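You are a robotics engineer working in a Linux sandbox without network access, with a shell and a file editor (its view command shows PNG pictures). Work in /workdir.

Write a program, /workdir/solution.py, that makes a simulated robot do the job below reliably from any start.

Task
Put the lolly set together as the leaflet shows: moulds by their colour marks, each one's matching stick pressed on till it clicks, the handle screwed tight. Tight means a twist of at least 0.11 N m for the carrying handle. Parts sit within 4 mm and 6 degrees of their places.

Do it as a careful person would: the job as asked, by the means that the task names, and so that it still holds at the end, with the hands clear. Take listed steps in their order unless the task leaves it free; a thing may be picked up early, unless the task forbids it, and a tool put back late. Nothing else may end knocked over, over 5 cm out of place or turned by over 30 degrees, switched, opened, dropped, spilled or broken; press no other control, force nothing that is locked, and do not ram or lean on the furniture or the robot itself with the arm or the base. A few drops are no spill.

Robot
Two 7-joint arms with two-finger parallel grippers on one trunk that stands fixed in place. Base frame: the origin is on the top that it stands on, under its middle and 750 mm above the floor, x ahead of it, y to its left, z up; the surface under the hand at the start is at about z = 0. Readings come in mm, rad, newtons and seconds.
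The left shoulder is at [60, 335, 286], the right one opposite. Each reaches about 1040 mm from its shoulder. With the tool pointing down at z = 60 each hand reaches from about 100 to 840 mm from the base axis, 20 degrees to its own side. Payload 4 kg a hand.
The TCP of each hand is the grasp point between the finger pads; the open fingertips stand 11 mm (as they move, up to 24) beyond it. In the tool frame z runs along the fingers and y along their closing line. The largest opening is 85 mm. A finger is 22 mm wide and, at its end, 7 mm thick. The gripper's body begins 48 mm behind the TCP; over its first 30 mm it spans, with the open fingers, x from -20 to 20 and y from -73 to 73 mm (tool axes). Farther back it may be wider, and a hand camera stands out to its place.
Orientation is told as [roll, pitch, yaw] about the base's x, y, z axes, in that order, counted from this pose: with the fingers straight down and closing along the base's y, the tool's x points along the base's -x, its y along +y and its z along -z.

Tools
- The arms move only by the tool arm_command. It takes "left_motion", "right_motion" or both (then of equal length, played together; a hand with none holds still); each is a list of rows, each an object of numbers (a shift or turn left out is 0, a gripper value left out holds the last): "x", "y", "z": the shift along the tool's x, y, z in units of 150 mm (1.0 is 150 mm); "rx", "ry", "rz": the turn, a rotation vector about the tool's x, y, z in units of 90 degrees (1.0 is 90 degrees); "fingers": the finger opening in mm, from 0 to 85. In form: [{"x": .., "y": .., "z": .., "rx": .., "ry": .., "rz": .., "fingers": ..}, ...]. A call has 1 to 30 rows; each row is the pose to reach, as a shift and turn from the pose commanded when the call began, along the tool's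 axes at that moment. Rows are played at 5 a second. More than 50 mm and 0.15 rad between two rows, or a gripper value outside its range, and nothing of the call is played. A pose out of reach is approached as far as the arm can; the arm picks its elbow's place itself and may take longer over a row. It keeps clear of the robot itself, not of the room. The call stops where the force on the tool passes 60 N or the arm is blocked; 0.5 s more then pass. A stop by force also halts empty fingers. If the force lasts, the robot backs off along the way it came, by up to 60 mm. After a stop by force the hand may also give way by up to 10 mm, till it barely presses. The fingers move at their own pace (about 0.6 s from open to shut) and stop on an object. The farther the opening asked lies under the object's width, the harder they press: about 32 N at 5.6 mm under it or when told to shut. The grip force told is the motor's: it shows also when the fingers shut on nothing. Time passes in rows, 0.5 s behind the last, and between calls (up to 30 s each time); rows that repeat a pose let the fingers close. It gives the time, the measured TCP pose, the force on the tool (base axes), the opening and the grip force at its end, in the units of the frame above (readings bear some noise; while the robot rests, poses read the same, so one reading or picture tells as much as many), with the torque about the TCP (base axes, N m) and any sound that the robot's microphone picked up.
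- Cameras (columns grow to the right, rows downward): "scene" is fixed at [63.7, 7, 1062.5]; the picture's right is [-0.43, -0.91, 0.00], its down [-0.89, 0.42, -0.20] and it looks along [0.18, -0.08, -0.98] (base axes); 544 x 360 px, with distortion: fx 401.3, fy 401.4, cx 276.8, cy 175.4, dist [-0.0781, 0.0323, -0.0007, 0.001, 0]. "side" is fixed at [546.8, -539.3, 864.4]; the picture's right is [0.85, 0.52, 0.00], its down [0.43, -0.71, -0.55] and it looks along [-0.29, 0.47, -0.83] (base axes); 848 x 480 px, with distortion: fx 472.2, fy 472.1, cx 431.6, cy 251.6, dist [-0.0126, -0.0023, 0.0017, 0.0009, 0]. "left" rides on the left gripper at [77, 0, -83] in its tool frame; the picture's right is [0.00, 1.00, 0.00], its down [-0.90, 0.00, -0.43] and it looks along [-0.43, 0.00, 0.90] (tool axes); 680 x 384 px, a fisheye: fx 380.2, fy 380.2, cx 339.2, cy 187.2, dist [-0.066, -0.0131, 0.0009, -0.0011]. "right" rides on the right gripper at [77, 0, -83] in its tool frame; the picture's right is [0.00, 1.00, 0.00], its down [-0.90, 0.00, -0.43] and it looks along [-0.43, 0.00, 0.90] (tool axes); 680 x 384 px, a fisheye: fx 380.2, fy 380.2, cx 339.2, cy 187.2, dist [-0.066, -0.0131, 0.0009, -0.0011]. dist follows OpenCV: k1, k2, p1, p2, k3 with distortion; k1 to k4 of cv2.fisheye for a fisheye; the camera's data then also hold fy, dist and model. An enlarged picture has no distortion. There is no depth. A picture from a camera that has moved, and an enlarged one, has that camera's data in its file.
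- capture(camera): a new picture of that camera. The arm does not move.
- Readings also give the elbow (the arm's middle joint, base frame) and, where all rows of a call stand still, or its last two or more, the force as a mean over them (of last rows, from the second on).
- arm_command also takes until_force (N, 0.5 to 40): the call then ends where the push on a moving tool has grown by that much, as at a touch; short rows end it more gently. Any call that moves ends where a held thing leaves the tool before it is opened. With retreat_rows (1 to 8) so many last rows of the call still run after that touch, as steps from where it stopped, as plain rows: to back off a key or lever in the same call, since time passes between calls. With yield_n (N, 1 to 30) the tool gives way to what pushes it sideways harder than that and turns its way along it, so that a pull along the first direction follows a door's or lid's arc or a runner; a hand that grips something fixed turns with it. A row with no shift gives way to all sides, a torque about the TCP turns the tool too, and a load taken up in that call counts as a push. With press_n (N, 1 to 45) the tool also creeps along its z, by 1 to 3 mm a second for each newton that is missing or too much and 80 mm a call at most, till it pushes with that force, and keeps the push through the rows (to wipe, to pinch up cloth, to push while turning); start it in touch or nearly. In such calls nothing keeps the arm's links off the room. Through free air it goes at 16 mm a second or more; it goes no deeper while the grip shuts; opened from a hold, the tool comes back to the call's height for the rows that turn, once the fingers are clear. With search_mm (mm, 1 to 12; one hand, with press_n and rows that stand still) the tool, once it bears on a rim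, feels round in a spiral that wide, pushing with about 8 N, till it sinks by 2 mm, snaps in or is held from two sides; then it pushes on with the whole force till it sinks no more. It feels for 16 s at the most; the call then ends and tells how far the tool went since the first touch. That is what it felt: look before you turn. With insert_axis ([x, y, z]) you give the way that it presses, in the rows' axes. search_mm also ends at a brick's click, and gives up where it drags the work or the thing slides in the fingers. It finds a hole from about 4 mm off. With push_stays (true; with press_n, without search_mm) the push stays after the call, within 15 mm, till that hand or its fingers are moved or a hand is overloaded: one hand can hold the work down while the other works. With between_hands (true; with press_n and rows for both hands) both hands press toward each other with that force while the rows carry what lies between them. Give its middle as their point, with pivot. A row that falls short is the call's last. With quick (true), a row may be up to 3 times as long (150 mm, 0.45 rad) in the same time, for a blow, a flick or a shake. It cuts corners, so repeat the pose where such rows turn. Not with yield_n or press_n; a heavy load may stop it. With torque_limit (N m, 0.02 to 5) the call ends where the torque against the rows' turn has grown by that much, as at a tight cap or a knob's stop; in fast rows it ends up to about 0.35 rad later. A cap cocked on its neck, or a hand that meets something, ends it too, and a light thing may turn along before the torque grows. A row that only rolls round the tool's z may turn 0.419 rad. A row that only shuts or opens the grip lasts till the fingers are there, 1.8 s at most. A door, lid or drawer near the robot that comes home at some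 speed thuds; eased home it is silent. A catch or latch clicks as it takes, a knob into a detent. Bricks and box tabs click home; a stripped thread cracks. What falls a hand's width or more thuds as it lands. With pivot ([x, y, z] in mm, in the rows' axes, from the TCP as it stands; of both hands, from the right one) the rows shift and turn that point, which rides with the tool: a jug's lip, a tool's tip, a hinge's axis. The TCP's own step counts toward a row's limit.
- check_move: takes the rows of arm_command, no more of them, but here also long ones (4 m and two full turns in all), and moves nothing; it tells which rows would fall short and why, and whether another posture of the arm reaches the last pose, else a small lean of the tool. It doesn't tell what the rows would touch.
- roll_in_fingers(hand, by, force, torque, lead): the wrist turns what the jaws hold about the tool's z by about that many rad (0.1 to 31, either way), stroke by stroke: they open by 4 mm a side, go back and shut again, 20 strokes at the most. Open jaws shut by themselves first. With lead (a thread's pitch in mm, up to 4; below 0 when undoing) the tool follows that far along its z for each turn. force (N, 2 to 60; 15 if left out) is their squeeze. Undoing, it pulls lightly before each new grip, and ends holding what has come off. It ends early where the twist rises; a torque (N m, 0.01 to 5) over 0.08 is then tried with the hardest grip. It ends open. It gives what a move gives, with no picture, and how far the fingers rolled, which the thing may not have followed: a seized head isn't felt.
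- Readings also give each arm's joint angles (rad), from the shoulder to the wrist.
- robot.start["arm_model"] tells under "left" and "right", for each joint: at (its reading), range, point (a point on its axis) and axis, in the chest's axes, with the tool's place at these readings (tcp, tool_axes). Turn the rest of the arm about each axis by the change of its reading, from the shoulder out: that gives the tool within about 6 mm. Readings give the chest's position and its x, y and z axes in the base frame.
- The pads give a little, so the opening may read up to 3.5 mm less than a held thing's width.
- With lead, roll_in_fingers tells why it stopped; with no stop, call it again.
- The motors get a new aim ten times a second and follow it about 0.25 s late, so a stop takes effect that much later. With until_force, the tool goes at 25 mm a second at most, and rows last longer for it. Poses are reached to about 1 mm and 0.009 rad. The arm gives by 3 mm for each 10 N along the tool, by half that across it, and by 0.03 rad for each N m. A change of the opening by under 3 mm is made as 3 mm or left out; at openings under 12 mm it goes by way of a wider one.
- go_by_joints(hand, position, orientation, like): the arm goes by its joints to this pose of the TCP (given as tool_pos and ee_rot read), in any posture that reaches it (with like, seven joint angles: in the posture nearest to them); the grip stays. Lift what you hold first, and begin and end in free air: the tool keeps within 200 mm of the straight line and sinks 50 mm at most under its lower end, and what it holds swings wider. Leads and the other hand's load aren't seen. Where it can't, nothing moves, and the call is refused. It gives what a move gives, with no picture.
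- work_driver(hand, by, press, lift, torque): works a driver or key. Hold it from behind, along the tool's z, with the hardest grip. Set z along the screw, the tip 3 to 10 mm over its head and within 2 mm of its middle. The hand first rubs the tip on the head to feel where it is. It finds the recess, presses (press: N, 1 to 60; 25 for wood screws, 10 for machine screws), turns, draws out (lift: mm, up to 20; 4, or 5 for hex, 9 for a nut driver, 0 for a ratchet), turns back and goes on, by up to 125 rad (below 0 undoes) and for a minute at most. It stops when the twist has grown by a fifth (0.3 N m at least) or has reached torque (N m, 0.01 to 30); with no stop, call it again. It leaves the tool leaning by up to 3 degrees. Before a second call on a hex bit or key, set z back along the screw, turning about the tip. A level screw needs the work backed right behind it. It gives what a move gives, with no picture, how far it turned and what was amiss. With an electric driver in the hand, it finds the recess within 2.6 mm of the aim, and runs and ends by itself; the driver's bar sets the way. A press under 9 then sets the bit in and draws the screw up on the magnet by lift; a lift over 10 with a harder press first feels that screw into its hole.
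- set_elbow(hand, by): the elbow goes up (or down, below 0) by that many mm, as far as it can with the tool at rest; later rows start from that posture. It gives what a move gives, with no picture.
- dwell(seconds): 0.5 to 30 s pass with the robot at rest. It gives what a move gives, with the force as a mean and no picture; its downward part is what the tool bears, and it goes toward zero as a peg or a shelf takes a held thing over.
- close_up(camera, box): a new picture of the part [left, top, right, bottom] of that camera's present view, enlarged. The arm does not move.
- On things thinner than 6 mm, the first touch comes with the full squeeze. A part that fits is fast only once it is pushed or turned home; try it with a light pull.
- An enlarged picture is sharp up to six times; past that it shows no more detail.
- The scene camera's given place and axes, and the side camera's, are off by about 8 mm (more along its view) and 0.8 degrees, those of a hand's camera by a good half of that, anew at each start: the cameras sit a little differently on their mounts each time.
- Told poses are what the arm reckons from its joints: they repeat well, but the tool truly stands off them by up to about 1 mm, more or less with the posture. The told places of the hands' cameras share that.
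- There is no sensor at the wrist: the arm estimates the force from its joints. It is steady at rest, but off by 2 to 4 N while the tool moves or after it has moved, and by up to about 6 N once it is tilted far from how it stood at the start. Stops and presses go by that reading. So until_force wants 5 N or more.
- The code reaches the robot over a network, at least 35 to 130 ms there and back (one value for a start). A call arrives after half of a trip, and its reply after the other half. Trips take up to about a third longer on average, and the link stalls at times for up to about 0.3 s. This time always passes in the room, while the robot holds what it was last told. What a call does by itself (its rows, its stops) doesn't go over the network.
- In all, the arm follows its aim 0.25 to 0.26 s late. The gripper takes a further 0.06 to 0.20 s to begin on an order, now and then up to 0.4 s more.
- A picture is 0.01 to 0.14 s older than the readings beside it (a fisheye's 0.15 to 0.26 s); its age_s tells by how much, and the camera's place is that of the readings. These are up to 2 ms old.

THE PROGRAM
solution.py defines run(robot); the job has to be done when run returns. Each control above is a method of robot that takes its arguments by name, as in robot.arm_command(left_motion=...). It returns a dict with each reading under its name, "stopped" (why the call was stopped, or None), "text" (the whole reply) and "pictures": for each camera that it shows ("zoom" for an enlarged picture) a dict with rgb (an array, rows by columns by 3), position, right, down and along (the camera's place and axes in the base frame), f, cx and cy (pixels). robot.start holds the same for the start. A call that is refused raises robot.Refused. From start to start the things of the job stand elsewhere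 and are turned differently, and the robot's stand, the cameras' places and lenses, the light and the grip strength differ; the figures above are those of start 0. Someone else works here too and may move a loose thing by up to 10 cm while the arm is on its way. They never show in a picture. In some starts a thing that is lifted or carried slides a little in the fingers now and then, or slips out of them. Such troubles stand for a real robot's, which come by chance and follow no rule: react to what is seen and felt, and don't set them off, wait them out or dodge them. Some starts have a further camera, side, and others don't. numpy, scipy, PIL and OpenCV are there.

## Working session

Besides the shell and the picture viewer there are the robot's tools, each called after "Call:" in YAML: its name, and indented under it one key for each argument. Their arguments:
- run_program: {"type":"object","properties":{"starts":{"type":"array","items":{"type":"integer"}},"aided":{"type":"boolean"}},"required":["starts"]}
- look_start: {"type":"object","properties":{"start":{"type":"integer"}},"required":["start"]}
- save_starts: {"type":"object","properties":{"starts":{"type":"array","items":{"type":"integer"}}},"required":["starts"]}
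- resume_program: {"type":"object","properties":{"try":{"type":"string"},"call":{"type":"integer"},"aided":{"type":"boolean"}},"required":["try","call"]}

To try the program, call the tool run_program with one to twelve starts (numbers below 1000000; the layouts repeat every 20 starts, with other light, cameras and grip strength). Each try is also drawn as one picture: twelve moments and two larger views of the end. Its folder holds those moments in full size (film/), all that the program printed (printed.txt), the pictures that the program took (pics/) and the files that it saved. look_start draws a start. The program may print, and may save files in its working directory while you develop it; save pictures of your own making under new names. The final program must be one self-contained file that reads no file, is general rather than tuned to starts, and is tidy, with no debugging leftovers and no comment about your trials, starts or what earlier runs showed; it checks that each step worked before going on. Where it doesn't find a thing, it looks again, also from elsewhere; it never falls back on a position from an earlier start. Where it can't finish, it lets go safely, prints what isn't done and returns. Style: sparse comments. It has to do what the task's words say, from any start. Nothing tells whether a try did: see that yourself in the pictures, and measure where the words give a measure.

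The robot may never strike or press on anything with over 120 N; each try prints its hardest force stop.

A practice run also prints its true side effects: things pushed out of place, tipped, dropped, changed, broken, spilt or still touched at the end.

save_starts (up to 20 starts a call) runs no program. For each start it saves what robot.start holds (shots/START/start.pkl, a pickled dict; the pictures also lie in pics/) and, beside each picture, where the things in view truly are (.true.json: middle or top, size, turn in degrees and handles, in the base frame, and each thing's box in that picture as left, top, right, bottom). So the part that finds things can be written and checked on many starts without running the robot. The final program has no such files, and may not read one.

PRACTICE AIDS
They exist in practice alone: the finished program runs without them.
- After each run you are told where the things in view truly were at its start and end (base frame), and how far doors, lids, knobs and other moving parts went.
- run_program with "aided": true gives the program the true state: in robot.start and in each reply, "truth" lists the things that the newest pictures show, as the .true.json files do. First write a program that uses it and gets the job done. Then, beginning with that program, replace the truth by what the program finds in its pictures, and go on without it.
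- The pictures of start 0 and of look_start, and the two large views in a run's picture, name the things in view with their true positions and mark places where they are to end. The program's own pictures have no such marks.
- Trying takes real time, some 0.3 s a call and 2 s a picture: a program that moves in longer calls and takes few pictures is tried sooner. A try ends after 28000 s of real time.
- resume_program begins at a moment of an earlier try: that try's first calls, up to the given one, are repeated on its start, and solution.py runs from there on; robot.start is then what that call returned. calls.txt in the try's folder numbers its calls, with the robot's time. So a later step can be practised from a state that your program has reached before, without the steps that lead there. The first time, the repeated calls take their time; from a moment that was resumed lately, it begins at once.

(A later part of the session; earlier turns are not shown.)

```bash
cd /workdir && sed -n 650,838p solution.py
```

```text
# ---------------------------------------------------------------- moving the arms

UPPER_ARM, FOREARM, WRIST_TO_TCP = 421.0, 314.5, 310.0
COLUMNS = np.array([(60, 335), (60, -335), (0, 0)])  # the arms' bases and the camera mast
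OVERHEAD = 230.0
DOWN = np.array([0, 0, -1.0])
TOOL_AT_REST = np.diag([-1.0, 1.0, -1.0])


def pointing(heading, pitch=0.0):
    """Fingers down with the camera's side toward heading; pitch swings the fingers to that side."""
    return turn('z', heading) @ turn('y', -pitch) @ turn('x', 180)


def aimed(attitude, target, distance):
    """The tool pose in which the hand's camera looks at target from that distance."""
    return shift(*(target - apply(attitude @ CAMERA, (0, 0, distance)))) @ attitude


def posture(hand, T):
    """Shoulder-to-wrist distance, wrist bend and wrist roll with the elbow up."""
    span = apply(T, (0, 0, -WRIST_TO_TCP)) - (60, 331 * SIDE[hand], 286)
    distance = norm(span)
    out = span / distance
    up = out * out[2] - (0, 0, 1)
    along = np.clip((FOREARM ** 2 - UPPER_ARM ** 2 + distance ** 2) / (2 * distance), -FOREARM, FOREARM)
    forearm = (along * out + np.sqrt(FOREARM ** 2 - along ** 2) * up / norm(up)) @ T[:3, :3]
    return distance, angle(forearm, (0, 0, 1)), np.degrees(np.arctan2(forearm[1], forearm[0]))


def strain(hand, T):
    """0 for an easy pose, 1 at the edge of what the arm surely reaches."""
    distance, bend, roll = posture(hand, T)
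    corners = apply(T, [(0, 0, 10), (85, 0, -100), (0, 55, -60), (0, -55, -60)])
    wrist = apply(T, [(0, 0, -z) for z in (150, 200, 250, WRIST_TO_TCP)])
    room = min(norm(corners[:, None, :2] - COLUMNS).min(), norm(wrist[:, :2]).min() - 35)
    return max(0, (272 - distance) / 18, (distance - 660) / 55, (bend - 95) / 17, (30 - bend) / 18,
               (abs(roll) - 125) / 35, (95 - room) / 30)


def route(hand, start, goal, roll, step):
    """Poses from start to goal, turning the way that the wrist allows, and the wrist's roll at the end."""
    def split(T):
        lean = swing(DOWN, T[:3, 2])
        x = matrix(-lean) @ T[:3, 0]
        return np.r_[T[:3, 3], lean, np.degrees(np.arctan2(x[1], x[0]))]

    a, b = split(start), split(goal)
    ways = []
    for extra in (0, -360, 360):
        b[6] = a[6] + wrap(b[6] - a[6]) + extra
        count = max(norm(b[:3] - a[:3]) / step, (norm(b[3:6] - a[3:6]) + np.radians(abs(b[6] - a[6]))) / 0.135)
        poses = [pose(matrix(v[3:6]), v[:3]) @ pointing(v[6]) for v in np.linspace(a, b, int(count) + 2)]
        rolls = np.unwrap([roll] + [posture(hand, T)[2] for T in poses], period=360)
        ways.append((poses[1:], rolls[-1]))
        if abs(rolls[-1]) <= max(180, abs(rolls[1]) + 10):
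            return ways[-1]
    return min(ways, key=lambda way: abs(way[1]))


REST = {hand: shift(380, 400 * SIDE[hand], 330) @ pointing(0) for hand in HANDS}
ASIDE = {hand: shift(380, 560 * SIDE[hand], 330) @ pointing(0) for hand in HANDS}
JOINTS_ASIDE = [-0.62, 0.2, 0.0, 1.56, 0.0, 1.38, 0.62]  # elbow up, all joints far from their ends


class Arms:
    def __init__(self, robot):
        self.robot, self.readings, self.heard = robot, robot.start, ''
        self.mounts = {hand: np.eye(4) for hand in HANDS}

    def call(self, control, **arguments):
        try:
            self.readings = getattr(self.robot, control)(**arguments)
        except self.robot.Refused as refusal:
            raise Setback(f'{control} was refused: {refusal}') from refusal
        self.heard += ''.join(line for line in self.readings['text'].splitlines() if 'heard' in line)
        if 'left the tool' in (self.readings['stopped'] or ''):
            raise Setback('a part slipped out of the fingers')
        return self.readings

    def sounds(self):
        """What was heard since this was last asked."""
        heard, self.heard = self.heard, ''
        return heard

    def tool(self, hand):
        attitude = Rotation.from_euler('xyz', self.readings[f'{hand}_ee_rot']).as_matrix()
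        return pose(attitude @ TOOL_AT_REST, self.readings[f'{hand}_tool_pos'])

    def gap(self, hand):
        return self.readings[f'{hand}_finger_gap']

    def joints(self, hand):
        return np.array(self.readings[f'{hand}_joint angles'])

    def wound_up(self, hand):
        return abs(self.joints(hand)[2]) > 1.6 or self.joints(hand)[5] < 0

    def aside(self, hand):
        return abs(self.joints(hand) - JOINTS_ASIDE).max() < 0.6

    def swing_aside(self, hand):
        self.call('go_by_joints', hand=hand, position=ASIDE[hand][:3, 3].tolist(), orientation=[0, 0, np.pi], like=JOINTS_ASIDE)

    def rows(self, hand, poses, fingers=None):
        back, rows, before = inverse(self.tool(hand)), [], np.zeros(3)
        for T in poses:
            short = rotvec(back @ T)
            long = short * (1 - 2 * np.pi / max(norm(short), 1e-9))
            before = long if norm(long - before) < norm(short - before) else short
            values = np.r_[(back @ T)[:3, 3] / 150, before / (np.pi / 2)].round(6)
            rows.append(dict(zip(('x', 'y', 'z', 'rx', 'ry', 'rz'), values.tolist())))
            if fingers is not None:
                rows[-1]['fingers'] = float(np.clip(fingers, 0, 85))
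        return rows

    def play(self, paths, fingers=None, **options):
        """Moves the hands through their poses; returns why they stopped short, or None."""
        length = max(map(len, paths.values()))
        paths = {hand: poses + poses[-1:] * (length - len(poses)) for hand, poses in paths.items()}
        for chunk in np.array_split(np.arange(length), (length + 21) // 22):
            motions = {f'{hand}_motion': self.rows(hand, [poses[k] for k in chunk], fingers) for hand, poses in paths.items()}
            reply = self.call('arm_command', **motions, **options)
            if reply['stopped'] or 'out of reach' in reply['text']:
                return reply['stopped'] or 'out of reach'
        return None

    def reaches(self, hand, poses):
        some = poses[::-((len(poses) + 29) // 30)][::-1]
        try:
            return 'would fall short' not in self.robot.check_move(**{f'{hand}_motion': self.rows(hand, some)})['text']
        except self.robot.Refused:
            return False

    def path(self, hand, goals, step=45.0):
        poses = [self.tool(hand)]
        roll = -SIDE[hand] * np.degrees(self.joints(hand)[6])
        for goal in goals:
            more, roll = route(hand, poses[-1], goal, roll, step)
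            poses += more
        return poses[1:] + poses[-1:]

    def travel(self, paths, fingers=None):
        stopped = self.play(paths, fingers)
        if stopped:
            raise Setback(f'the arm did not get through: {stopped}')

    def move(self, hand, *goals, step=45.0):
        self.travel({hand: self.path(hand, goals, step)})

    def feel(self, hand, goal, force, slowly=14):
        """Goes straight to goal, slowly at the end; True if a touch ended it."""
        way = self.tool(hand)[:3, 3] - goal[:3, 3]
        left = [d for d in np.r_[0:slowly:2, slowly + 2:600:12] if d < norm(way)][::-1]
        return bool(self.play({hand: [shift(*(way * d / norm(way))) @ goal for d in left] + [goal]}, until_force=force))

    def press(self, hand, force, slide=np.zeros(3), **options):
        """Presses straight down, standing still or sliding along."""
        tool = self.tool(hand)
        poses = [shift(*(slide * share)) @ tool for share in np.linspace(0, 1, 5 + int(norm(slide) / 7))]
        self.play({hand: poses}, press_n=force, insert_axis=(DOWN @ tool[:3, :3]).tolist(), **options)

    def grip(self, hand, opening):
        self.play({hand: [self.tool(hand)] * 2}, opening)

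    def look(self, hand, points=None, half=230):
        """A picture from the hand's camera, enlarged to hold these points."""
        lens = self.robot.start['pictures'][hand]
        height, width = lens['rgb'].shape[:2]
        low, high = np.array([lens['cx'] - half, 0]), np.array([lens['cx'] + half, 0.75 * height])
        if points is not None:
            local = apply(inverse(self.tool(hand) @ CAMERA @ self.mounts[hand]), points)
            off = norm(local[:, :2])[:, None] + 1e-6
            uv = local[:, :2] / off * np.arctan2(off, local[:, 2:]) * lens['f'] + (lens['cx'], lens['cy'])
            middle, half = (uv.min(0) + uv.max(0)) / 2, np.clip(np.ptp(uv, axis=0).max() / 2 + 30, 110, 260)
            middle = np.clip(middle, 0, (width, height))
            low, high = np.maximum(middle - half, 0), np.minimum(middle + half, (width, height))
        picture = self.robot.close_up(camera=hand, box=[int(v) for v in (*low, *high)])['pictures']['zoom']
        return View(picture, self.mounts[hand], self.gap(hand))


# ---------------------------------------------------------------- choosing grips

Grip = namedtuple('Grip', 'pose width cost final')  # pose: of the tool, in the part's frame; final: fit for putting it in
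Plan = namedtuple('Plan', 'cost hand grip opening slide', defaults=(np.inf, None, None, None, None))
PRESS_SPOTS = {'mould': [(44, 45), (22, 45), (66, 45)],  # along a lying part's axis, and how high it stays under a finger
               'stick': [(24, 14), (-28, 11), (-44, 7), (2, 52)], 'handle': [(115, 32), (80, 20), (45, 16)]}
```

```bash
cd /workdir && sed -n 1078,1440p solution.py
```

```text
    return best[1:]


class Part:
    def __init__(self, kind, colour=None):
        self.kind, self.colour, self.name = kind, colour, f'{colour} {kind}' if colour else kind
        self.shape = {'mould': MOULD, 'stick': STICK, 'handle': HANDLE}[kind]
        self.top = {'mould': MOULD[1:], 'stick': STICK_TOP, 'handle': HANDLE[1:]}[kind]  # what shows once it is in place
        self.looks = {'mould': (colour, 'dark'), 'stick': colour, 'handle': 'plain'}[kind]
        self.points, self.grips = np.vstack(self.shape), grips_for(kind)
        self.skin = np.vstack([skin(piece, 4) for piece in solid(self.shape)])
        self.pose = None                           # in the base frame, while it is not in a hand
        self.hand = self.held = self.width = None  # while it is: which one, its pose in the tool frame, the opening
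        self.last_seen = self.unseen_at = None
        self.failed = []
        self.setbacks = self.sweeps = self.presses = self.idle_drags = 0
        self.fastened, self.done = kind == 'mould', False

    def load(self):
        return apply(self.held, self.skin)

    def penalty(self, hand, T):
        """What earlier failures say against this pose of the hand."""
        return sum(weight for other, tried, weight in self.failed if hand == other and apart(T, tried, np.eye(3) * 40) < 14)

    def pieces(self):
        return [] if self.pose is None else [apply(self.pose, piece) for piece in solid(self.shape)]

    def stands(self):
        return self.pose is not None and tilt(self.pose) < 1

    def facing(self, T, direction):
        """A round part's pose, spun about its axis so that its x points as near to direction as it can."""
        x, y, _ = np.asarray(direction) @ T[:3, :3]
        return T @ turn('z', np.degrees(np.arctan2(y, x))) if self.kind == 'handle' else T

    def rest_at(self, T):
        self.hand = self.pose = None
        if T is not None:
            self.pose = shift(z=max(0, -apply(T, self.points)[:, 2].min())) @ self.facing(T, -DOWN)
            self.last_seen = apply(T, self.points).mean(0)

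    def lose(self, where):
        self.hand, self.pose, self.last_seen = None, None, where

    def hold(self, hand, held, width):
        """The shutting fingers square the part up and centre it between them."""
        side = max((held[:3, k] * way for k in (0, 1) for way in (1, -1)), key=lambda axis: axis[1])
        held = nudged(held, np.r_[0, 0, 0, swing(side, (0, 1, 0))], PAD)
        self.hand, self.held, self.width, self.pose = hand, shift(y=-held[1, 3]) @ held, width, None

    def fit_to_place(self):
        pitch, along = angle(self.held[:3, 2], DOWN), apply(inverse(self.held), PAD)[2]
        if self.kind == 'stick':
            return pitch < 60 and along > 0 and self.width < 11
        return pitch < 60 and along > 64 if self.kind == 'mould' else pitch < 12 and along > 105


# ---------------------------------------------------------------- the job

SEAT_HEIGHT = {'mould': 8.0, 'stick': 93.0, 'handle': 59.5}
PITCH, TWISTS = 2.0, (0.17, 0.19)  # tight is 0.11 N m; the second turn confirms the first
PATIENCE = 15
TROUBLE = Setback, ValueError, QhullError, cv2.error  # the last three: pictures that make no sense


def camera_at(place, heading, pitch):
    attitude = pointing(heading, pitch)
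    return shift(*(place - apply(attitude, CAMERA[:3, 3]))) @ attitude


def raised(T, height):
    return shift(z=max(0, height - T[2, 3])) @ T


class Job:
    def __init__(self, robot):
        self.arms = Arms(robot)
        self.parts = [Part(kind, colour) for kind in ('mould', 'stick') for colour in COLOURS] + [Part('handle')]
        self.stand = self.colours = None
        self.clutter, self.racks, self.boards = np.zeros((0, 3)), [], []

    # ---- what is where

    def pieces(self, but=None):
        return [piece for part in self.parts if part is not but for piece in part.pieces()]

    def furniture(self):
        return [] if self.stand is None else self.racks + [apply(self.stand, piece) for piece in STAND]

    def twin(self, part):
        """The mould for a stick, and the stick for a mould."""
        return next(other for other in self.parts if other is not part and other.colour == part.colour)

    def same_colour(self, part):
        """The other things that have this part's colour."""
        if not part.colour:
            return []
        return [apply(self.stand, MARKS[self.colours.index(part.colour)])] + self.twin(part).pieces()

    def held_by(self, hand):
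        return next((part for part in self.parts if part.hand == hand), None)

    def held_at(self, part):
        return self.arms.tool(part.hand) @ part.held

    def relief(self, but=None):
        return Relief(self.clutter, self.boards + self.furniture() + self.pieces(but))

    def seats(self, part):
        if part.kind == 'handle':
            return [self.stand @ shift(z=SEAT_HEIGHT['handle']) @ turn('z', yaw) for yaw in range(0, 360, 30)]
        row, column = PLACES[self.colours.index(part.colour)]
        return [self.stand @ shift(32 * row, 68 * column, SEAT_HEIGHT[part.kind]) @ turn('z', yaw) for yaw in (90, -90)]

    def easiest_seat(self, part):
        return placing(part.hand, inverse(part.held), part.width, self.seats(part), self.relief())

    def seat_near(self, part, T):
        return max(self.seats(part), key=lambda seat: seat[:3, 0] @ T[:3, 0])

    def height(self, part, T):
        """How far a part at T stands above its seat; endless if it is somewhere else."""
        x, y, z = T[:3, 3] - self.seats(part)[0][:3, 3]
        return z if np.hypot(x, y) < 12 and tilt(T) < 20 else np.inf

    def seated(self, part, T):
        if T is None:
            return False
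        seat = self.seat_near(part, T)
        off = inverse(seat) @ part.facing(T, seat[:3, 0])
        return apart(T, seat, np.vstack(part.top).mean(0)) < 3 and np.degrees(norm(rotvec(off))) < 4

    # ---- getting about

    def way(self, hand, goal, fingers=None, then=()):
        """Stops on a way to above goal, no higher than is needed to pass over things; None if the arm cannot go it."""
        here, relief, part = self.arms.tool(hand), self.relief(), self.held_by(hand)
        gap, load = max(self.arms.gap(hand), fingers or 0), part.load() if part else None
        for detour in ([], [shift(x=380 - T[0, 3]) @ T for T in (here, goal)]):
            height = max(relief.headroom(T, gap, load) for T in self.arms.path(hand, detour + [goal], step=20))
            stops = [raised(T, height) for T in [here] + detour + [goal]]
            if self.arms.reaches(hand, self.arms.path(hand, stops + [goal, *then])):
                return stops
        return None

    def unwind(self, hand):
        """Takes the arm out to its own side and into its plain posture; its joints drift toward their ends as it works."""
        stops = self.way(hand, ASIDE[hand]) or [raised(self.arms.tool(hand), ASIDE[hand][2, 3])]
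        self.arms.play({hand: self.arms.path(hand, stops, step=30)})
        if self.arms.tool(hand)[2, 3] > OVERHEAD and not self.arms.aside(hand):
            self.arms.swing_aside(hand)

    def go(self, hand, goal, fingers=None, then=()):
        """Takes the hand to goal, from where it has to reach the poses in then."""
        loaded = self.held_by(hand) is not None
        stops = None if self.arms.wound_up(hand) and not loaded else self.way(hand, goal, fingers, then)
        if stops is None and not self.arms.aside(hand):
            self.unwind(hand)
            stops = self.way(hand, goal, fingers, then)
        if stops is None:
            raise OutOfReach(f'the {hand} arm cannot get there')
        self.arms.travel({hand: self.arms.path(hand, stops, step=30 if loaded else 45)}, fingers)
        if stops[-1][2, 3] > goal[2, 3] + 1 and self.arms.feel(hand, goal, 10, slowly=0):
            raise Setback('the hand met something on its way down')

    def park(self, hand, clear_of):
        rest = shift(y=SIDE[hand] * np.clip(SIDE[hand] * clear_of[1, 3] - 60, 0, 330)) @ REST[hand]
        if SIDE[hand] * (rest[1, 3] - self.arms.tool(hand)[1, 3]) > 25 or self.arms.tool(hand)[2, 3] < 280:
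            self.go(hand, rest)

    def reach(self, hand, goal, fingers=None, then=()):
        self.park(OTHER[hand], goal)
        self.go(hand, goal, fingers, then)

    def first_of(self, go, hand, goals):
        for goal in goals[:12]:
            try:
                return go(hand, goal, None if self.held_by(hand) else 85)
            except OutOfReach:
                continue
        raise OutOfReach(f'the {hand} arm finds no place to look from')

    # ---- looking round

    def sweep(self, number):
        """Pictures of the whole table from both hands; each number has viewpoints of its own."""
        *offset, lean = ((0, 0, 0, 0), (20, 45, 20, -16), (-15, -50, 50, 8))[number % 3]
        stops = [(380 - 50 * (-1) ** k, 220 - 110 * k, 530, 12 + lean) for k in range(5)]
        stops += [(410, 130 * k, 510, 40) for k in (-1.5, -0.5, 0.5, 1.5)]
        for hand in sorted(HANDS, key=lambda hand: SIDE[hand] * self.arms.tool(hand)[1, 3]):
            self.unwind(hand)
        views = []
        for x, y, z, pitch in stops:
            goals = {hand: camera_at(np.array([x, y + 280 * SIDE[hand], z]) + offset, 0, pitch) for hand in HANDS}
            self.arms.travel({hand: self.arms.path(hand, [goal]) for hand, goal in goals.items()}, 85)
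            views += [self.arms.look(hand) for hand in HANDS]
        return views

    def circle(self, hand, target, spread, size):
        """Pictures of one place from three sides."""
        views, outward = [], np.degrees(np.arctan2(target[1] - 331 * SIDE[hand], max(target[0] - 60, 60)))
        for heading, pitch, far in ((-spread, 0, 330), (0, 20, 370), (spread, 0, 330)):
            poses = [aimed(pointing(outward + heading + more, pitch + lean), target, far + farther)
                     for more, lean, farther in product((0, 25, -25), (0, 12, -12, 24, -30), (0, 60, 120))]
            self.first_of(self.reach, hand, sorted(poses, key=lambda T: strain(hand, T) + max(0, 285 - T[2, 3]) / 10))
            views.append(self.arms.look(hand, target + ring(size, size, 0)))
        return views

    def set_up(self):
        for number in range(3):
            try:
                views = self.sweep(number)
                stand, colours = max(map(spot_stand, views), key=lambda found: len(found[1]))
                if len(set(colours.values())) < len(COLOURS):
                    raise Setback('the colour marks were not all seen')
                self.colours = [colours[k] for k in range(len(MARKS))]
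                self.stand, corners = stand, apply(stand, np.vstack(MARKS))
                for hand in HANDS:
                    close = self.circle(hand, apply(stand, (0, 0, DECK)), 110, 110)
                    far = [view for view in views if view.mount is close[0].mount and view.shows(corners).all()]
                    self.stand = calibrate(close + far, stand, self.colours)
                return self.take_stock(views)
            except TROUBLE as setback:
                print(setback)
        raise Setback('the stand was not found')

    def search(self, part, views):
        if part.kind == 'handle':
            part.rest_at(find_handle(views, self.furniture(), self.pieces(part)))
        else:
            part.rest_at(find_coloured(part.kind, part.colour, views, self.same_colour(part)))

    def take_stock(self, views):
        for part in self.parts[::-1]:
            if not part.done:
                self.search(part, [view for view in views if view.place[0, 2] < 0])
        self.racks = self.racks or [apply(part.pose, RACK) for part in self.parts if part.kind == 'stick' and part.stands()]
        self.clutter, self.boards = find_clutter(views, self.furniture() + self.pieces()), find_boards(views)

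    def track_stand(self, views):
        """Follows the stand by its marks; False if they are not to be seen."""
        carried = [apply(self.held_at(part), piece) for part in self.parts if part.hand for piece in solid(part.shape)]
        spotted = [spot_stand(view)[0] for view in views]
        for guess in [self.stand] + [T for T in spotted if T is not None]:
            moved = guess @ inverse(self.stand)
            hiding = carried + [apply(moved, piece) if part.done else piece for part in self.parts for piece in part.pieces()]
            clear = [view.without(hiding) for view in views]
            T = fit(MARKS, self.colours, guess, clear, reach=8, trust=FLAT)[0]
            T, share = fit(MARKS, self.colours, T, clear, reach=2, trust=FLAT)
            if share > 0.6 and sum(view.shows(apply(T, np.vstack(MARKS))).sum() for view in clear) >= 4:
                for part in self.parts:
                    if part.done:
                        part.pose = T @ inverse(self.stand) @ part.pose
                self.stand = T
                return True
        return False

    def refind_stand(self, hand):
        middle = apply(self.stand, (0, 0, DECK))
        for heading, pitch in ((0, 22), (-90, 22), (-160, 15)):
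            poses = [aimed(pointing(heading * SIDE[hand], pitch - less), middle, 450) for less in (0, 12, 24)]
            self.first_of(self.reach, hand, poses)
            if self.track_stand([self.arms.look(hand)]):
                return
        raise Setback('the stand is not to be seen')

    def find_in_seat(self, part, views, anyhow=False):
        """The part's pose if the pictures show it in its seat; with anyhow, also if it stands high or askew there."""
        seat, top = self.seats(part)[0], np.vstack(part.top)
        guesses = [seat]
        if anyhow:
            guesses += [shift(z=rise) @ seat for rise in range(5, 36, 5)]
            guesses += [nudged(seat, np.r_[0, 0, 2, lean * seat[:3, axis]], np.r_[seat[:2, 3], DECK])
                        for axis in (0, 1) for lean in (-0.22, -0.11, 0.11, 0.22)]
        views = [view.without(self.same_colour(part)) for view in nearest_views(views, apply(seat, top.mean(0)))]
        if anyhow and len(views) < 2:
            return None
        trust = (1.5, 1.5, 0.5, 0.5, 0.5, 2) if len(views) == 1 else (3, 3, 4, 2, 2, 3)
        best = 0.5, None
        for guess in guesses:
            T, share = fit(part.top, 'dark' if part.kind == 'mould' else part.looks, guess, views, 3, trust)
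            if part.kind != 'stick':
                share *= rim_colour(part.colour, T, views) if part.colour else plainness(T, views)
            if apart(T, guess, top) < 3 + len(views) and share > best[0]:
                best = share + 0.02, T
        return best[1]

    def refit(self, part, views):
        """A loose part's pose as these views show it; None if it is not where it was."""
        shape = STICK_TOP if part.kind == 'stick' and part.stands() else part.shape
        trust = (15, 15, 3, 0.01, 0.01, 20) if part.stands() else (15, 15, 2, 5, 5, 20)
        hidden = self.same_colour(part)
        if part.kind == 'mould' and self.height(part, part.pose) < 30:
            hidden.append(apply(part.pose, grown(MOULD[0] * (1, 1, 0.5), 4)))
        views = unhidden([view.without(hidden) for view in views], self.pieces(part), part.last_seen)
        T = fit(shape, part.looks, part.pose, views, reach=4 if part.kind == 'handle' else 7, trust=trust)[0]
        T, share = fit(shape, part.looks, T, views, reach=2, trust=trust)
        share = share * plainness(T, views) if part.kind == 'handle' else share - stray(shape, part.colour, T, views)
        return T if share > 0.45 else None

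    def locate(self, part, views):
        part.rest_at(self.find_in_seat(part, views, anyhow=True))
        if part.pose is None:
            self.search(part, views)

    def upset(self, views, but):
        """Whether one of the loose parts in these views is no longer where it was."""
        loose = [part for part in self.parts if part is not but and part.pose is not None and not part.done]
        return any(len(nearest_views(views, part.last_seen)) > 1 and self.refit(part, views) is None for part in loose)

    def refind(self, part):
        """Looks for the part where it was last, and over the whole table if it is not there or more has changed."""
        part.rest_at(None)
        if part.last_seen is not None:
            views = self.circle(nearer_hand(part.last_seen), np.r_[part.last_seen[:2], 40], 70, 170)
            self.track_stand(views)
            self.locate(part, views)
            if part.pose is not None and not self.upset(views, part):
                return
        found, part.last_seen, part.sweeps = part.pose, None, part.sweeps + 1
        views = self.sweep(part.sweeps)
        self.track_stand(nearest_views(views, self.stand[:3, 3]))
        self.take_stock(views)
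        if found is not None:
            part.rest_at(found)
        elif part.pose is None:
            self.locate(part, views)
        if part.pose is None:
            raise Setback(f'the {part.name} was not found')

    def inspect(self):
        """Looks the stand over; what has come out of its place has to be put in again."""
        loose = [piece for part in self.parts if not part.done for piece in part.pieces()]

        def covered(part):
            middle = apply(part.pose, np.vstack(part.top).mean(0))
            return part.kind == 'mould' and self.twin(part).fastened or loose and distance(loose, middle) < 25

        placed = [part for part in self.parts if part.done and not covered(part)]
        if not placed:
            return
        hand = nearer_hand(self.stand[:3, 3])
        views = self.circle(hand, apply(self.stand, (0, 0, MOULD_TOP)), 90, 125)
        if not self.track_stand(views):
            self.refind_stand(hand)
        for part in placed:
            if not self.seated(part, self.find_in_seat(part, views)):
                part.done, part.last_seen = False, part.pose[:3, 3]
                part.setbacks += 1
                self.refind(part)
                part.done = self.seated(part, part.pose)

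    # ---- picking up

    def look_at(self, hand, part):
        """Corrects a loose part's pose from close by; returns how far off it was."""
        shape = STICK_TOP if part.kind == 'stick' and part.stands() else part.shape
        T = self.refit(part, [self.arms.look(hand, apply(part.pose, np.vstack(shape)))])
        if T is not None:
            off = apart(T, part.pose, part.points)
            part.rest_at(T)
            return off
```

```bash
cd /workdir && sed -n 1440,1775p solution.py
```

```text
            return off
        if part.unseen_at is not None and norm(part.unseen_at - part.last_seen) < 6:
            return 0.0  # found in the same place again, so it is only hidden from here
        part.unseen_at = part.last_seen
        raise Setback(f'the {part.name} is no longer where it was')

    def approach(self, part):
        """Brings a hand over the part, to grip it or else to slide it out of a tight spot; returns the plan."""
        for _ in range(12):
            seats, relief = self.seats(part), self.relief(part)
            plan = choose_grip(part, part.pose, seats, relief)
            if plan.cost > 13 and apply(part.pose, part.points)[:, 2].min() < BOARD + 8:
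                drag = choose_drag(part, seats, relief)
                if drag.hand and min(drag.cost + 2, 22) + min(5 * part.idle_drags, 11) < plan.cost:
                    plan = drag
            if plan.cost > 33 and plan.slide is None:
                break
            goal = part.pose @ plan.grip.pose
            then = [goal] if plan.slide is None else [goal, shift(*plan.slide) @ goal]
            try:
                self.reach(plan.hand, shift(*(60 * way_out(goal))) @ goal, plan.opening, then)
            except OutOfReach:
                part.failed.append((plan.hand, goal, 50))
                continue
            if self.look_at(plan.hand, part) < 9:
                return plan
        raise Setback(f'there is no way to get at the {part.name}')

    def drag(self, part, plan):
        hand, goal, before = plan.hand, part.pose @ plan.grip.pose, part.last_seen
        part.failed.append((hand, goal, 4))
        self.arms.move(hand, shift(z=50) @ goal)
        self.arms.feel(hand, shift(z=25) @ goal, 8, slowly=0)
        if self.arms.feel(hand, shift(z=-12) @ goal, 6, slowly=24):
            self.arms.press(hand, 6, plan.slide)
            part.last_seen = part.last_seen + plan.slide
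        self.arms.move(hand, shift(z=60) @ self.arms.tool(hand), step=15)
        self.refind(part)
        part.idle_drags = part.idle_drags + 1 if norm(part.last_seen - before) < 8 else 0

    def take(self, hand, part, T, width):
        """Shuts the fingers on the part at pose T."""
        self.arms.grip(hand, 0)
        if not max(3, width - 6) < self.arms.gap(hand) < width + 5:
            raise Setback(f'the fingers did not get hold of the {part.name}')
        part.hold(hand, inverse(self.arms.tool(hand)) @ T, self.arms.gap(hand))

    def pick(self, part):
        for _ in range(5):
            plan = self.approach(part)
            if plan.slide is None:
                break
            self.drag(part, plan)
        else:
            raise Setback(f'the {part.name} does not come out into the open')
        hand, goal = plan.hand, part.pose @ plan.grip.pose
        part.failed.append((hand, goal, 3))
        out = way_out(goal)
        self.arms.move(hand, shift(*(42 * out)) @ goal)
        if self.arms.feel(hand, goal, 7):
            if norm(self.arms.tool(hand)[:3, 3] - goal[:3, 3]) > 6:
                raise Setback(f'the hand met something on its way to the {part.name}')
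            self.arms.move(hand, shift(*(2 * out)) @ self.arms.tool(hand))
        self.take(hand, part, part.pose, plan.grip.width)
        part.failed.pop()
        if not self.entered(part):
            T = self.held_at(part)
            lift = 45 * T[:3, 2] if part.kind == 'stick' and tilt(T) < 45 else 25 * out
            self.arms.move(hand, shift(*lift) @ goal, shift(*lift[:2], 75) @ goal, step=12)

    # ---- holding

    def check_hold(self, part):
        if self.arms.gap(part.hand) < max(2.5, part.width / 3):
            raise Setback(f'the {part.name} slipped out of the fingers')

    def fit_in_hand(self, part, T, views, reach, trust):
        axes = self.arms.tool(part.hand)[:3, :3]
        return fit(part.shape, part.looks, T, views, reach, trust, axes, apply(inverse(part.held), PAD))

    def view_in_hand(self, hand, part, margin):
        return self.arms.look(hand, grown(apply(self.held_at(part), part.points), margin)).without(self.same_colour(part))

    def look_in_hand(self, part):
        """Whether the hand's own camera shows the part sitting in the fingers as reckoned."""
        self.check_hold(part)
        tool = self.arms.tool(part.hand)
        T, share = self.fit_in_hand(part, tool @ part.held, [self.view_in_hand(part.hand, part, 0)], 3, (1, 1, 1, 1, 1, 1))
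        if share < 0.78 or apart(T, tool @ part.held, part.points) > (2 if part.kind == 'stick' else 3):
            return False
        part.held = inverse(tool) @ T
        return True

    def into_the_open(self, part):
        relief = self.relief()
        goal = shift(*relief.clearing(part.hand, self.arms.tool(part.hand)[:3, 3])) @ pointing(0)
        self.reach(part.hand, raised(goal, relief.headroom(goal, part.width, part.load()) + 10))

    def show(self, part):
        """Holds the part up to the other hand's camera to measure how it sits in the fingers."""
        hand, other = part.hand, OTHER[part.hand]
        self.into_the_open(part)
        tool, middle = self.arms.tool(hand), apply(self.held_at(part), part.skin).mean(0)
        poses = [aimed(pointing((90 + more) * SIDE[other], pitch), middle, 320)
                 for more in (0, -20, 20, -40) for pitch in (-45, -30)]
        self.first_of(self.go, other, sorted(poses, key=lambda T: strain(other, T) > 0.9))
        self.check_hold(part)
        side = self.view_in_hand(other, part, 15).without([apply(tool, grown(piece, 2)) for piece in fingers(part.width) + WRIST])
        own, found = self.view_in_hand(hand, part, 8), []
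        for (x, z), pitch in product(((0, 0), (0, 9), (0, -9), (9, 0), (-9, 0)), (0, 12, -12, 26, -26, 45, -45)):
            T = tool @ nudged(part.held, np.r_[x, 0, z, 0, np.radians(pitch), 0], PAD)
            found.append(self.fit_in_hand(part, T, [side], 7, (15, 0.1, 15, 0.1, 20, 0.1)))
            if found[-1][1] > 0.85:
                break
        T, share = self.fit_in_hand(part, max(found, key=lambda f: f[1])[0], [side, own], 3, (3, 1.5, 3, 2, 3, 2))
        if share > 0.5:
            part.held = inverse(tool) @ T
        self.park(other, tool)

    def hand_over(self, part):
        giver, taker = part.hand, OTHER[part.hand]
        offer, grip = choose_handover(giver, part, self.seats(part), self.relief(), self.arms.tool(giver)[:3, 3])
        goal = offer @ part.held @ grip.pose
        part.failed.append((taker, goal, 3))
        self.go(giver, offer)
        self.go(taker, goal @ shift(z=-130), grip.width + 20, [goal])
        self.arms.move(taker, goal @ shift(z=-45), step=25)
        self.check_hold(part)
        T = self.held_at(part)
        view = self.view_in_hand(taker, part, 0).without([apply(self.arms.tool(giver), piece) for piece in fingers(part.width)])
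        for reach in (5, 2):
            T, share = fit(part.shape, part.looks, T, [view], reach, (2, 2, 2, 2, 2, 2))
        goal = (T if share > 0.5 else self.held_at(part)) @ grip.pose
        self.arms.move(taker, goal @ shift(z=-35))
        if self.arms.feel(taker, goal, 7) and norm(self.arms.tool(taker)[:3, 3] - goal[:3, 3]) > 5:
            raise Setback(f'the other hand met something on its way to the {part.name}')
        self.take(taker, part, goal @ inverse(grip.pose), grip.width)
        self.withdraw(giver)

    def withdraw(self, hand):
        """Opens this hand and takes it away from the other one."""
        self.arms.grip(hand, min(85, max(self.arms.gap(hand), 20) + 14))
        back = self.arms.tool(hand) @ shift(z=-70)
        self.arms.move(hand, back, shift(0, 90 * SIDE[hand], 40) @ back, step=20)
        self.park(hand, self.arms.tool(OTHER[hand]))

    def let_go(self, part):
        hand, tool = part.hand, self.arms.tool(part.hand)
        self.arms.grip(hand, part.width + (9 if part.kind == 'mould' else 16))
        part.rest_at(tool @ part.held)
        self.arms.move(hand, shift(z=60) @ tool, step=15)

    def set_down(self, part):
        self.into_the_open(part)
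        lowest = apply(self.held_at(part), part.points)[:, 2].min()
        self.arms.feel(part.hand, shift(z=-lowest) @ self.arms.tool(part.hand), 6, slowly=20)
        self.let_go(part)
        part.rest_at(None)

    # ---- putting in

    def entered(self, part):
        """Whether the stick or handle in the hand already stands in its place and only has to be fastened."""
        T = self.held_at(part)
        if part.kind == 'stick':
            x, y, z = apply(inverse(self.seats(part)[0]) @ T, (0, 0, -50))
            return abs(x) < 19 and abs(y) < 10.5 and z < -10 and tilt(T) < 45
        return part.kind == 'handle' and self.height(part, T) < 8

    def line_up(self, part, height):
        """Brings the part over its seat with its lower end at that height, and looks; returns the seat."""
        hand, shown = part.hand, False
        for _ in range(5):
            seat = self.easiest_seat(part)[1]
            over = shift(z=height - apply(seat, part.points)[:, 2].min())
            goal = over @ seat @ inverse(part.held)
            self.reach(hand, goal)
            if not self.look_in_hand(part) and not shown:
                self.show(part)
                shown = True
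                continue
            if not self.track_stand([self.arms.look(hand)]):
                self.refind_stand(hand)
                continue
            seat = self.seat_near(part, seat)
            if apart(over @ seat, self.held_at(part), part.points) < 12:
                self.arms.move(hand, over @ seat @ inverse(part.held))
                return seat
        raise Setback(f'the {part.name} could not be lined up with its place')

    def lower(self, part, seat, height, force):
        """Lowers the part to that height above its seat, or till it touches; returns the height that it got to."""
        self.arms.feel(part.hand, shift(z=height) @ seat @ inverse(part.held), force)
        self.check_hold(part)
        return self.height(part, self.held_at(part))

    def put_mould(self, part):
        if self.lower(part, self.line_up(part, MOULD_TOP + 13), -4, 8) > 4:
            raise Setback(f'the {part.name} did not go down into its place')

    def put_stick(self, part):
        if self.entered(part):
            T = self.held_at(part)
            seat = self.seat_near(part, T)
            self.arms.move(part.hand, raised(seat, T[2, 3] + 4 + tilt(T) / 2) @ inverse(part.held), step=3)
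        else:
            seat = self.line_up(part, MOULD_TOP + 18)
            if self.lower(part, seat, 45, 8) > 54:
                raise Setback(f'the {part.name} missed its mould')
        self.arms.sounds()
        feel_round = {'search_mm': 5} if self.lower(part, seat, -8, 16) > 2 else {}
        part.fastened = 'snap' in self.arms.sounds()
        for force in (32, 44) if part.presses else (20, 32):
            if not part.fastened:
                self.arms.press(part.hand, force, **feel_round)
                part.fastened = 'snap' in self.arms.sounds() or force > 40  # it may have clicked unheard before
        part.presses += 1

    def find_hole(self, part):
        """Sets the handle into its hole, where it stands deeper than on the boss beside it."""
        seat = self.line_up(part, 152)
        beside = shift(*(9 * self.stand[:3, 1])) @ seat
        rim = self.lower(part, beside, 0, 6) if self.lower(part, beside, 22, 8) < 25 else np.inf
        if abs(SEAT_HEIGHT['handle'] + rim - BOSS) > 4:
            raise Setback('the handle missed the boss')
        self.arms.move(part.hand, *(shift(z=rim + 5) @ T @ inverse(part.held) for T in (beside, seat)), step=3)
        if rim - self.lower(part, seat, rim - 9, 6) < 2:
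            self.arms.press(part.hand, 8, search_mm=6)
        if not 2 <= rim - self.height(part, self.held_at(part)) < 7:
            raise Setback('the handle missed its hole')

    def screw(self, part, torque):
        for _ in range(4):
            stopped = self.arms.call('roll_in_fingers', hand=part.hand, by=31, lead=PITCH, torque=torque)['stopped']
            if stopped:
                return 'torque asked for' in stopped
        return False

    def put_handle(self, part):
        if not self.entered(part):
            self.find_hole(part)
        part.fastened = all(self.screw(part, torque) for torque in TWISTS)

    def install(self, part):
        if part.hand:
            self.show(part)
        elif part.fastened and self.seated(part, part.pose):
            return
        else:
            self.pick(part)
        for passed in range(4):
            if self.entered(part) or part.fit_to_place() and self.easiest_seat(part)[0] < 9:
                break
            if not passed:
                self.show(part)
            self.hand_over(part)
            self.show(part)
        else:
            raise Setback(f'the {part.name} is not held so that it can be put in')
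        hand = part.hand
        {'mould': self.put_mould, 'stick': self.put_stick, 'handle': self.put_handle}[part.kind](part)
        self.let_go(part)
        if not part.fastened:
            raise Setback(f'the {part.name} is not fast yet')
        views = [self.arms.look(hand)]
        self.track_stand(views)
        if self.find_in_seat(part, views) is None:
            raise Setback(f'the {part.name} is not seen in its place')

    def back_off(self, part):
        """After a setback: frees the hands and forgets what is no longer sure."""
        if part.hand and self.arms.gap(part.hand) < max(2.5, part.width / 3):
            part.lose(self.arms.tool(part.hand)[:3, 3])
        elif part.hand and part.kind == 'stick' and self.entered(part):
            self.let_go(part)
        if not part.hand and not part.done:
            part.rest_at(None)
        for hand in sorted(HANDS, key=lambda hand: hand == part.hand):
            if hand != part.hand:
                if norm((self.arms.tool('left') - self.arms.tool('right'))[:3, 3]) < 140:
                    self.withdraw(hand)
                elif self.arms.readings[f'{hand}_grip_force'] > 3:
                    self.arms.grip(hand, self.arms.gap(hand) + 8)
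            if self.arms.tool(hand)[2, 3] < OVERHEAD - 30:
                self.arms.play({hand: self.arms.path(hand, [raised(self.arms.tool(hand), OVERHEAD - 20)], step=15)})

    def recover(self, part):
        part.setbacks += 1
        for _ in range(2):
            try:
                self.back_off(part)
                if part.hand and (part.setbacks % 3 == 0 or part.setbacks >= PATIENCE):
                    self.set_down(part)
                return
            except TROUBLE as setback:
                print(setback)
        if part.hand and part.setbacks >= PATIENCE:
            self.let_go(part)

    def next_part(self):
        """The leaflet's next part; one that keeps failing lets the others of its step, at last of its kind, go first."""
        def rank(part):
            step = self.parts.index(part) // 3
            return not part.hand, KINDS.index(part.kind), part.setbacks // 9, step, part.setbacks // 3

        waiting = [part for part in self.parts if not part.done and part.setbacks < PATIENCE
                   and (part.kind != 'stick' or self.twin(part).done)]
        return min(waiting, key=rank, default=None)

    def work(self):
        self.set_up()
        while part := self.next_part():
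            try:
                lost = part.pose is None and not part.hand
                if lost:
                    self.refind(part)
                else:
                    self.install(part)
                    part.pose, part.done = self.seats(part)[0], True
                if lost or all(other.done for other in self.parts if other.kind == part.kind):
                    self.inspect()
            except TROUBLE as setback:
                print(setback)
                self.recover(part)
        for hand in HANDS:
            self.reach(hand, REST[hand], 85)


def run(robot):
    job = Job(robot)
    try:
        job.work()
    except TROUBLE as setback:
        print(setback)
    left = [part.name for part in job.parts if not part.done]
    print('Not done: ' + ', '.join(left) if left else 'The lolly set is put together.')
```

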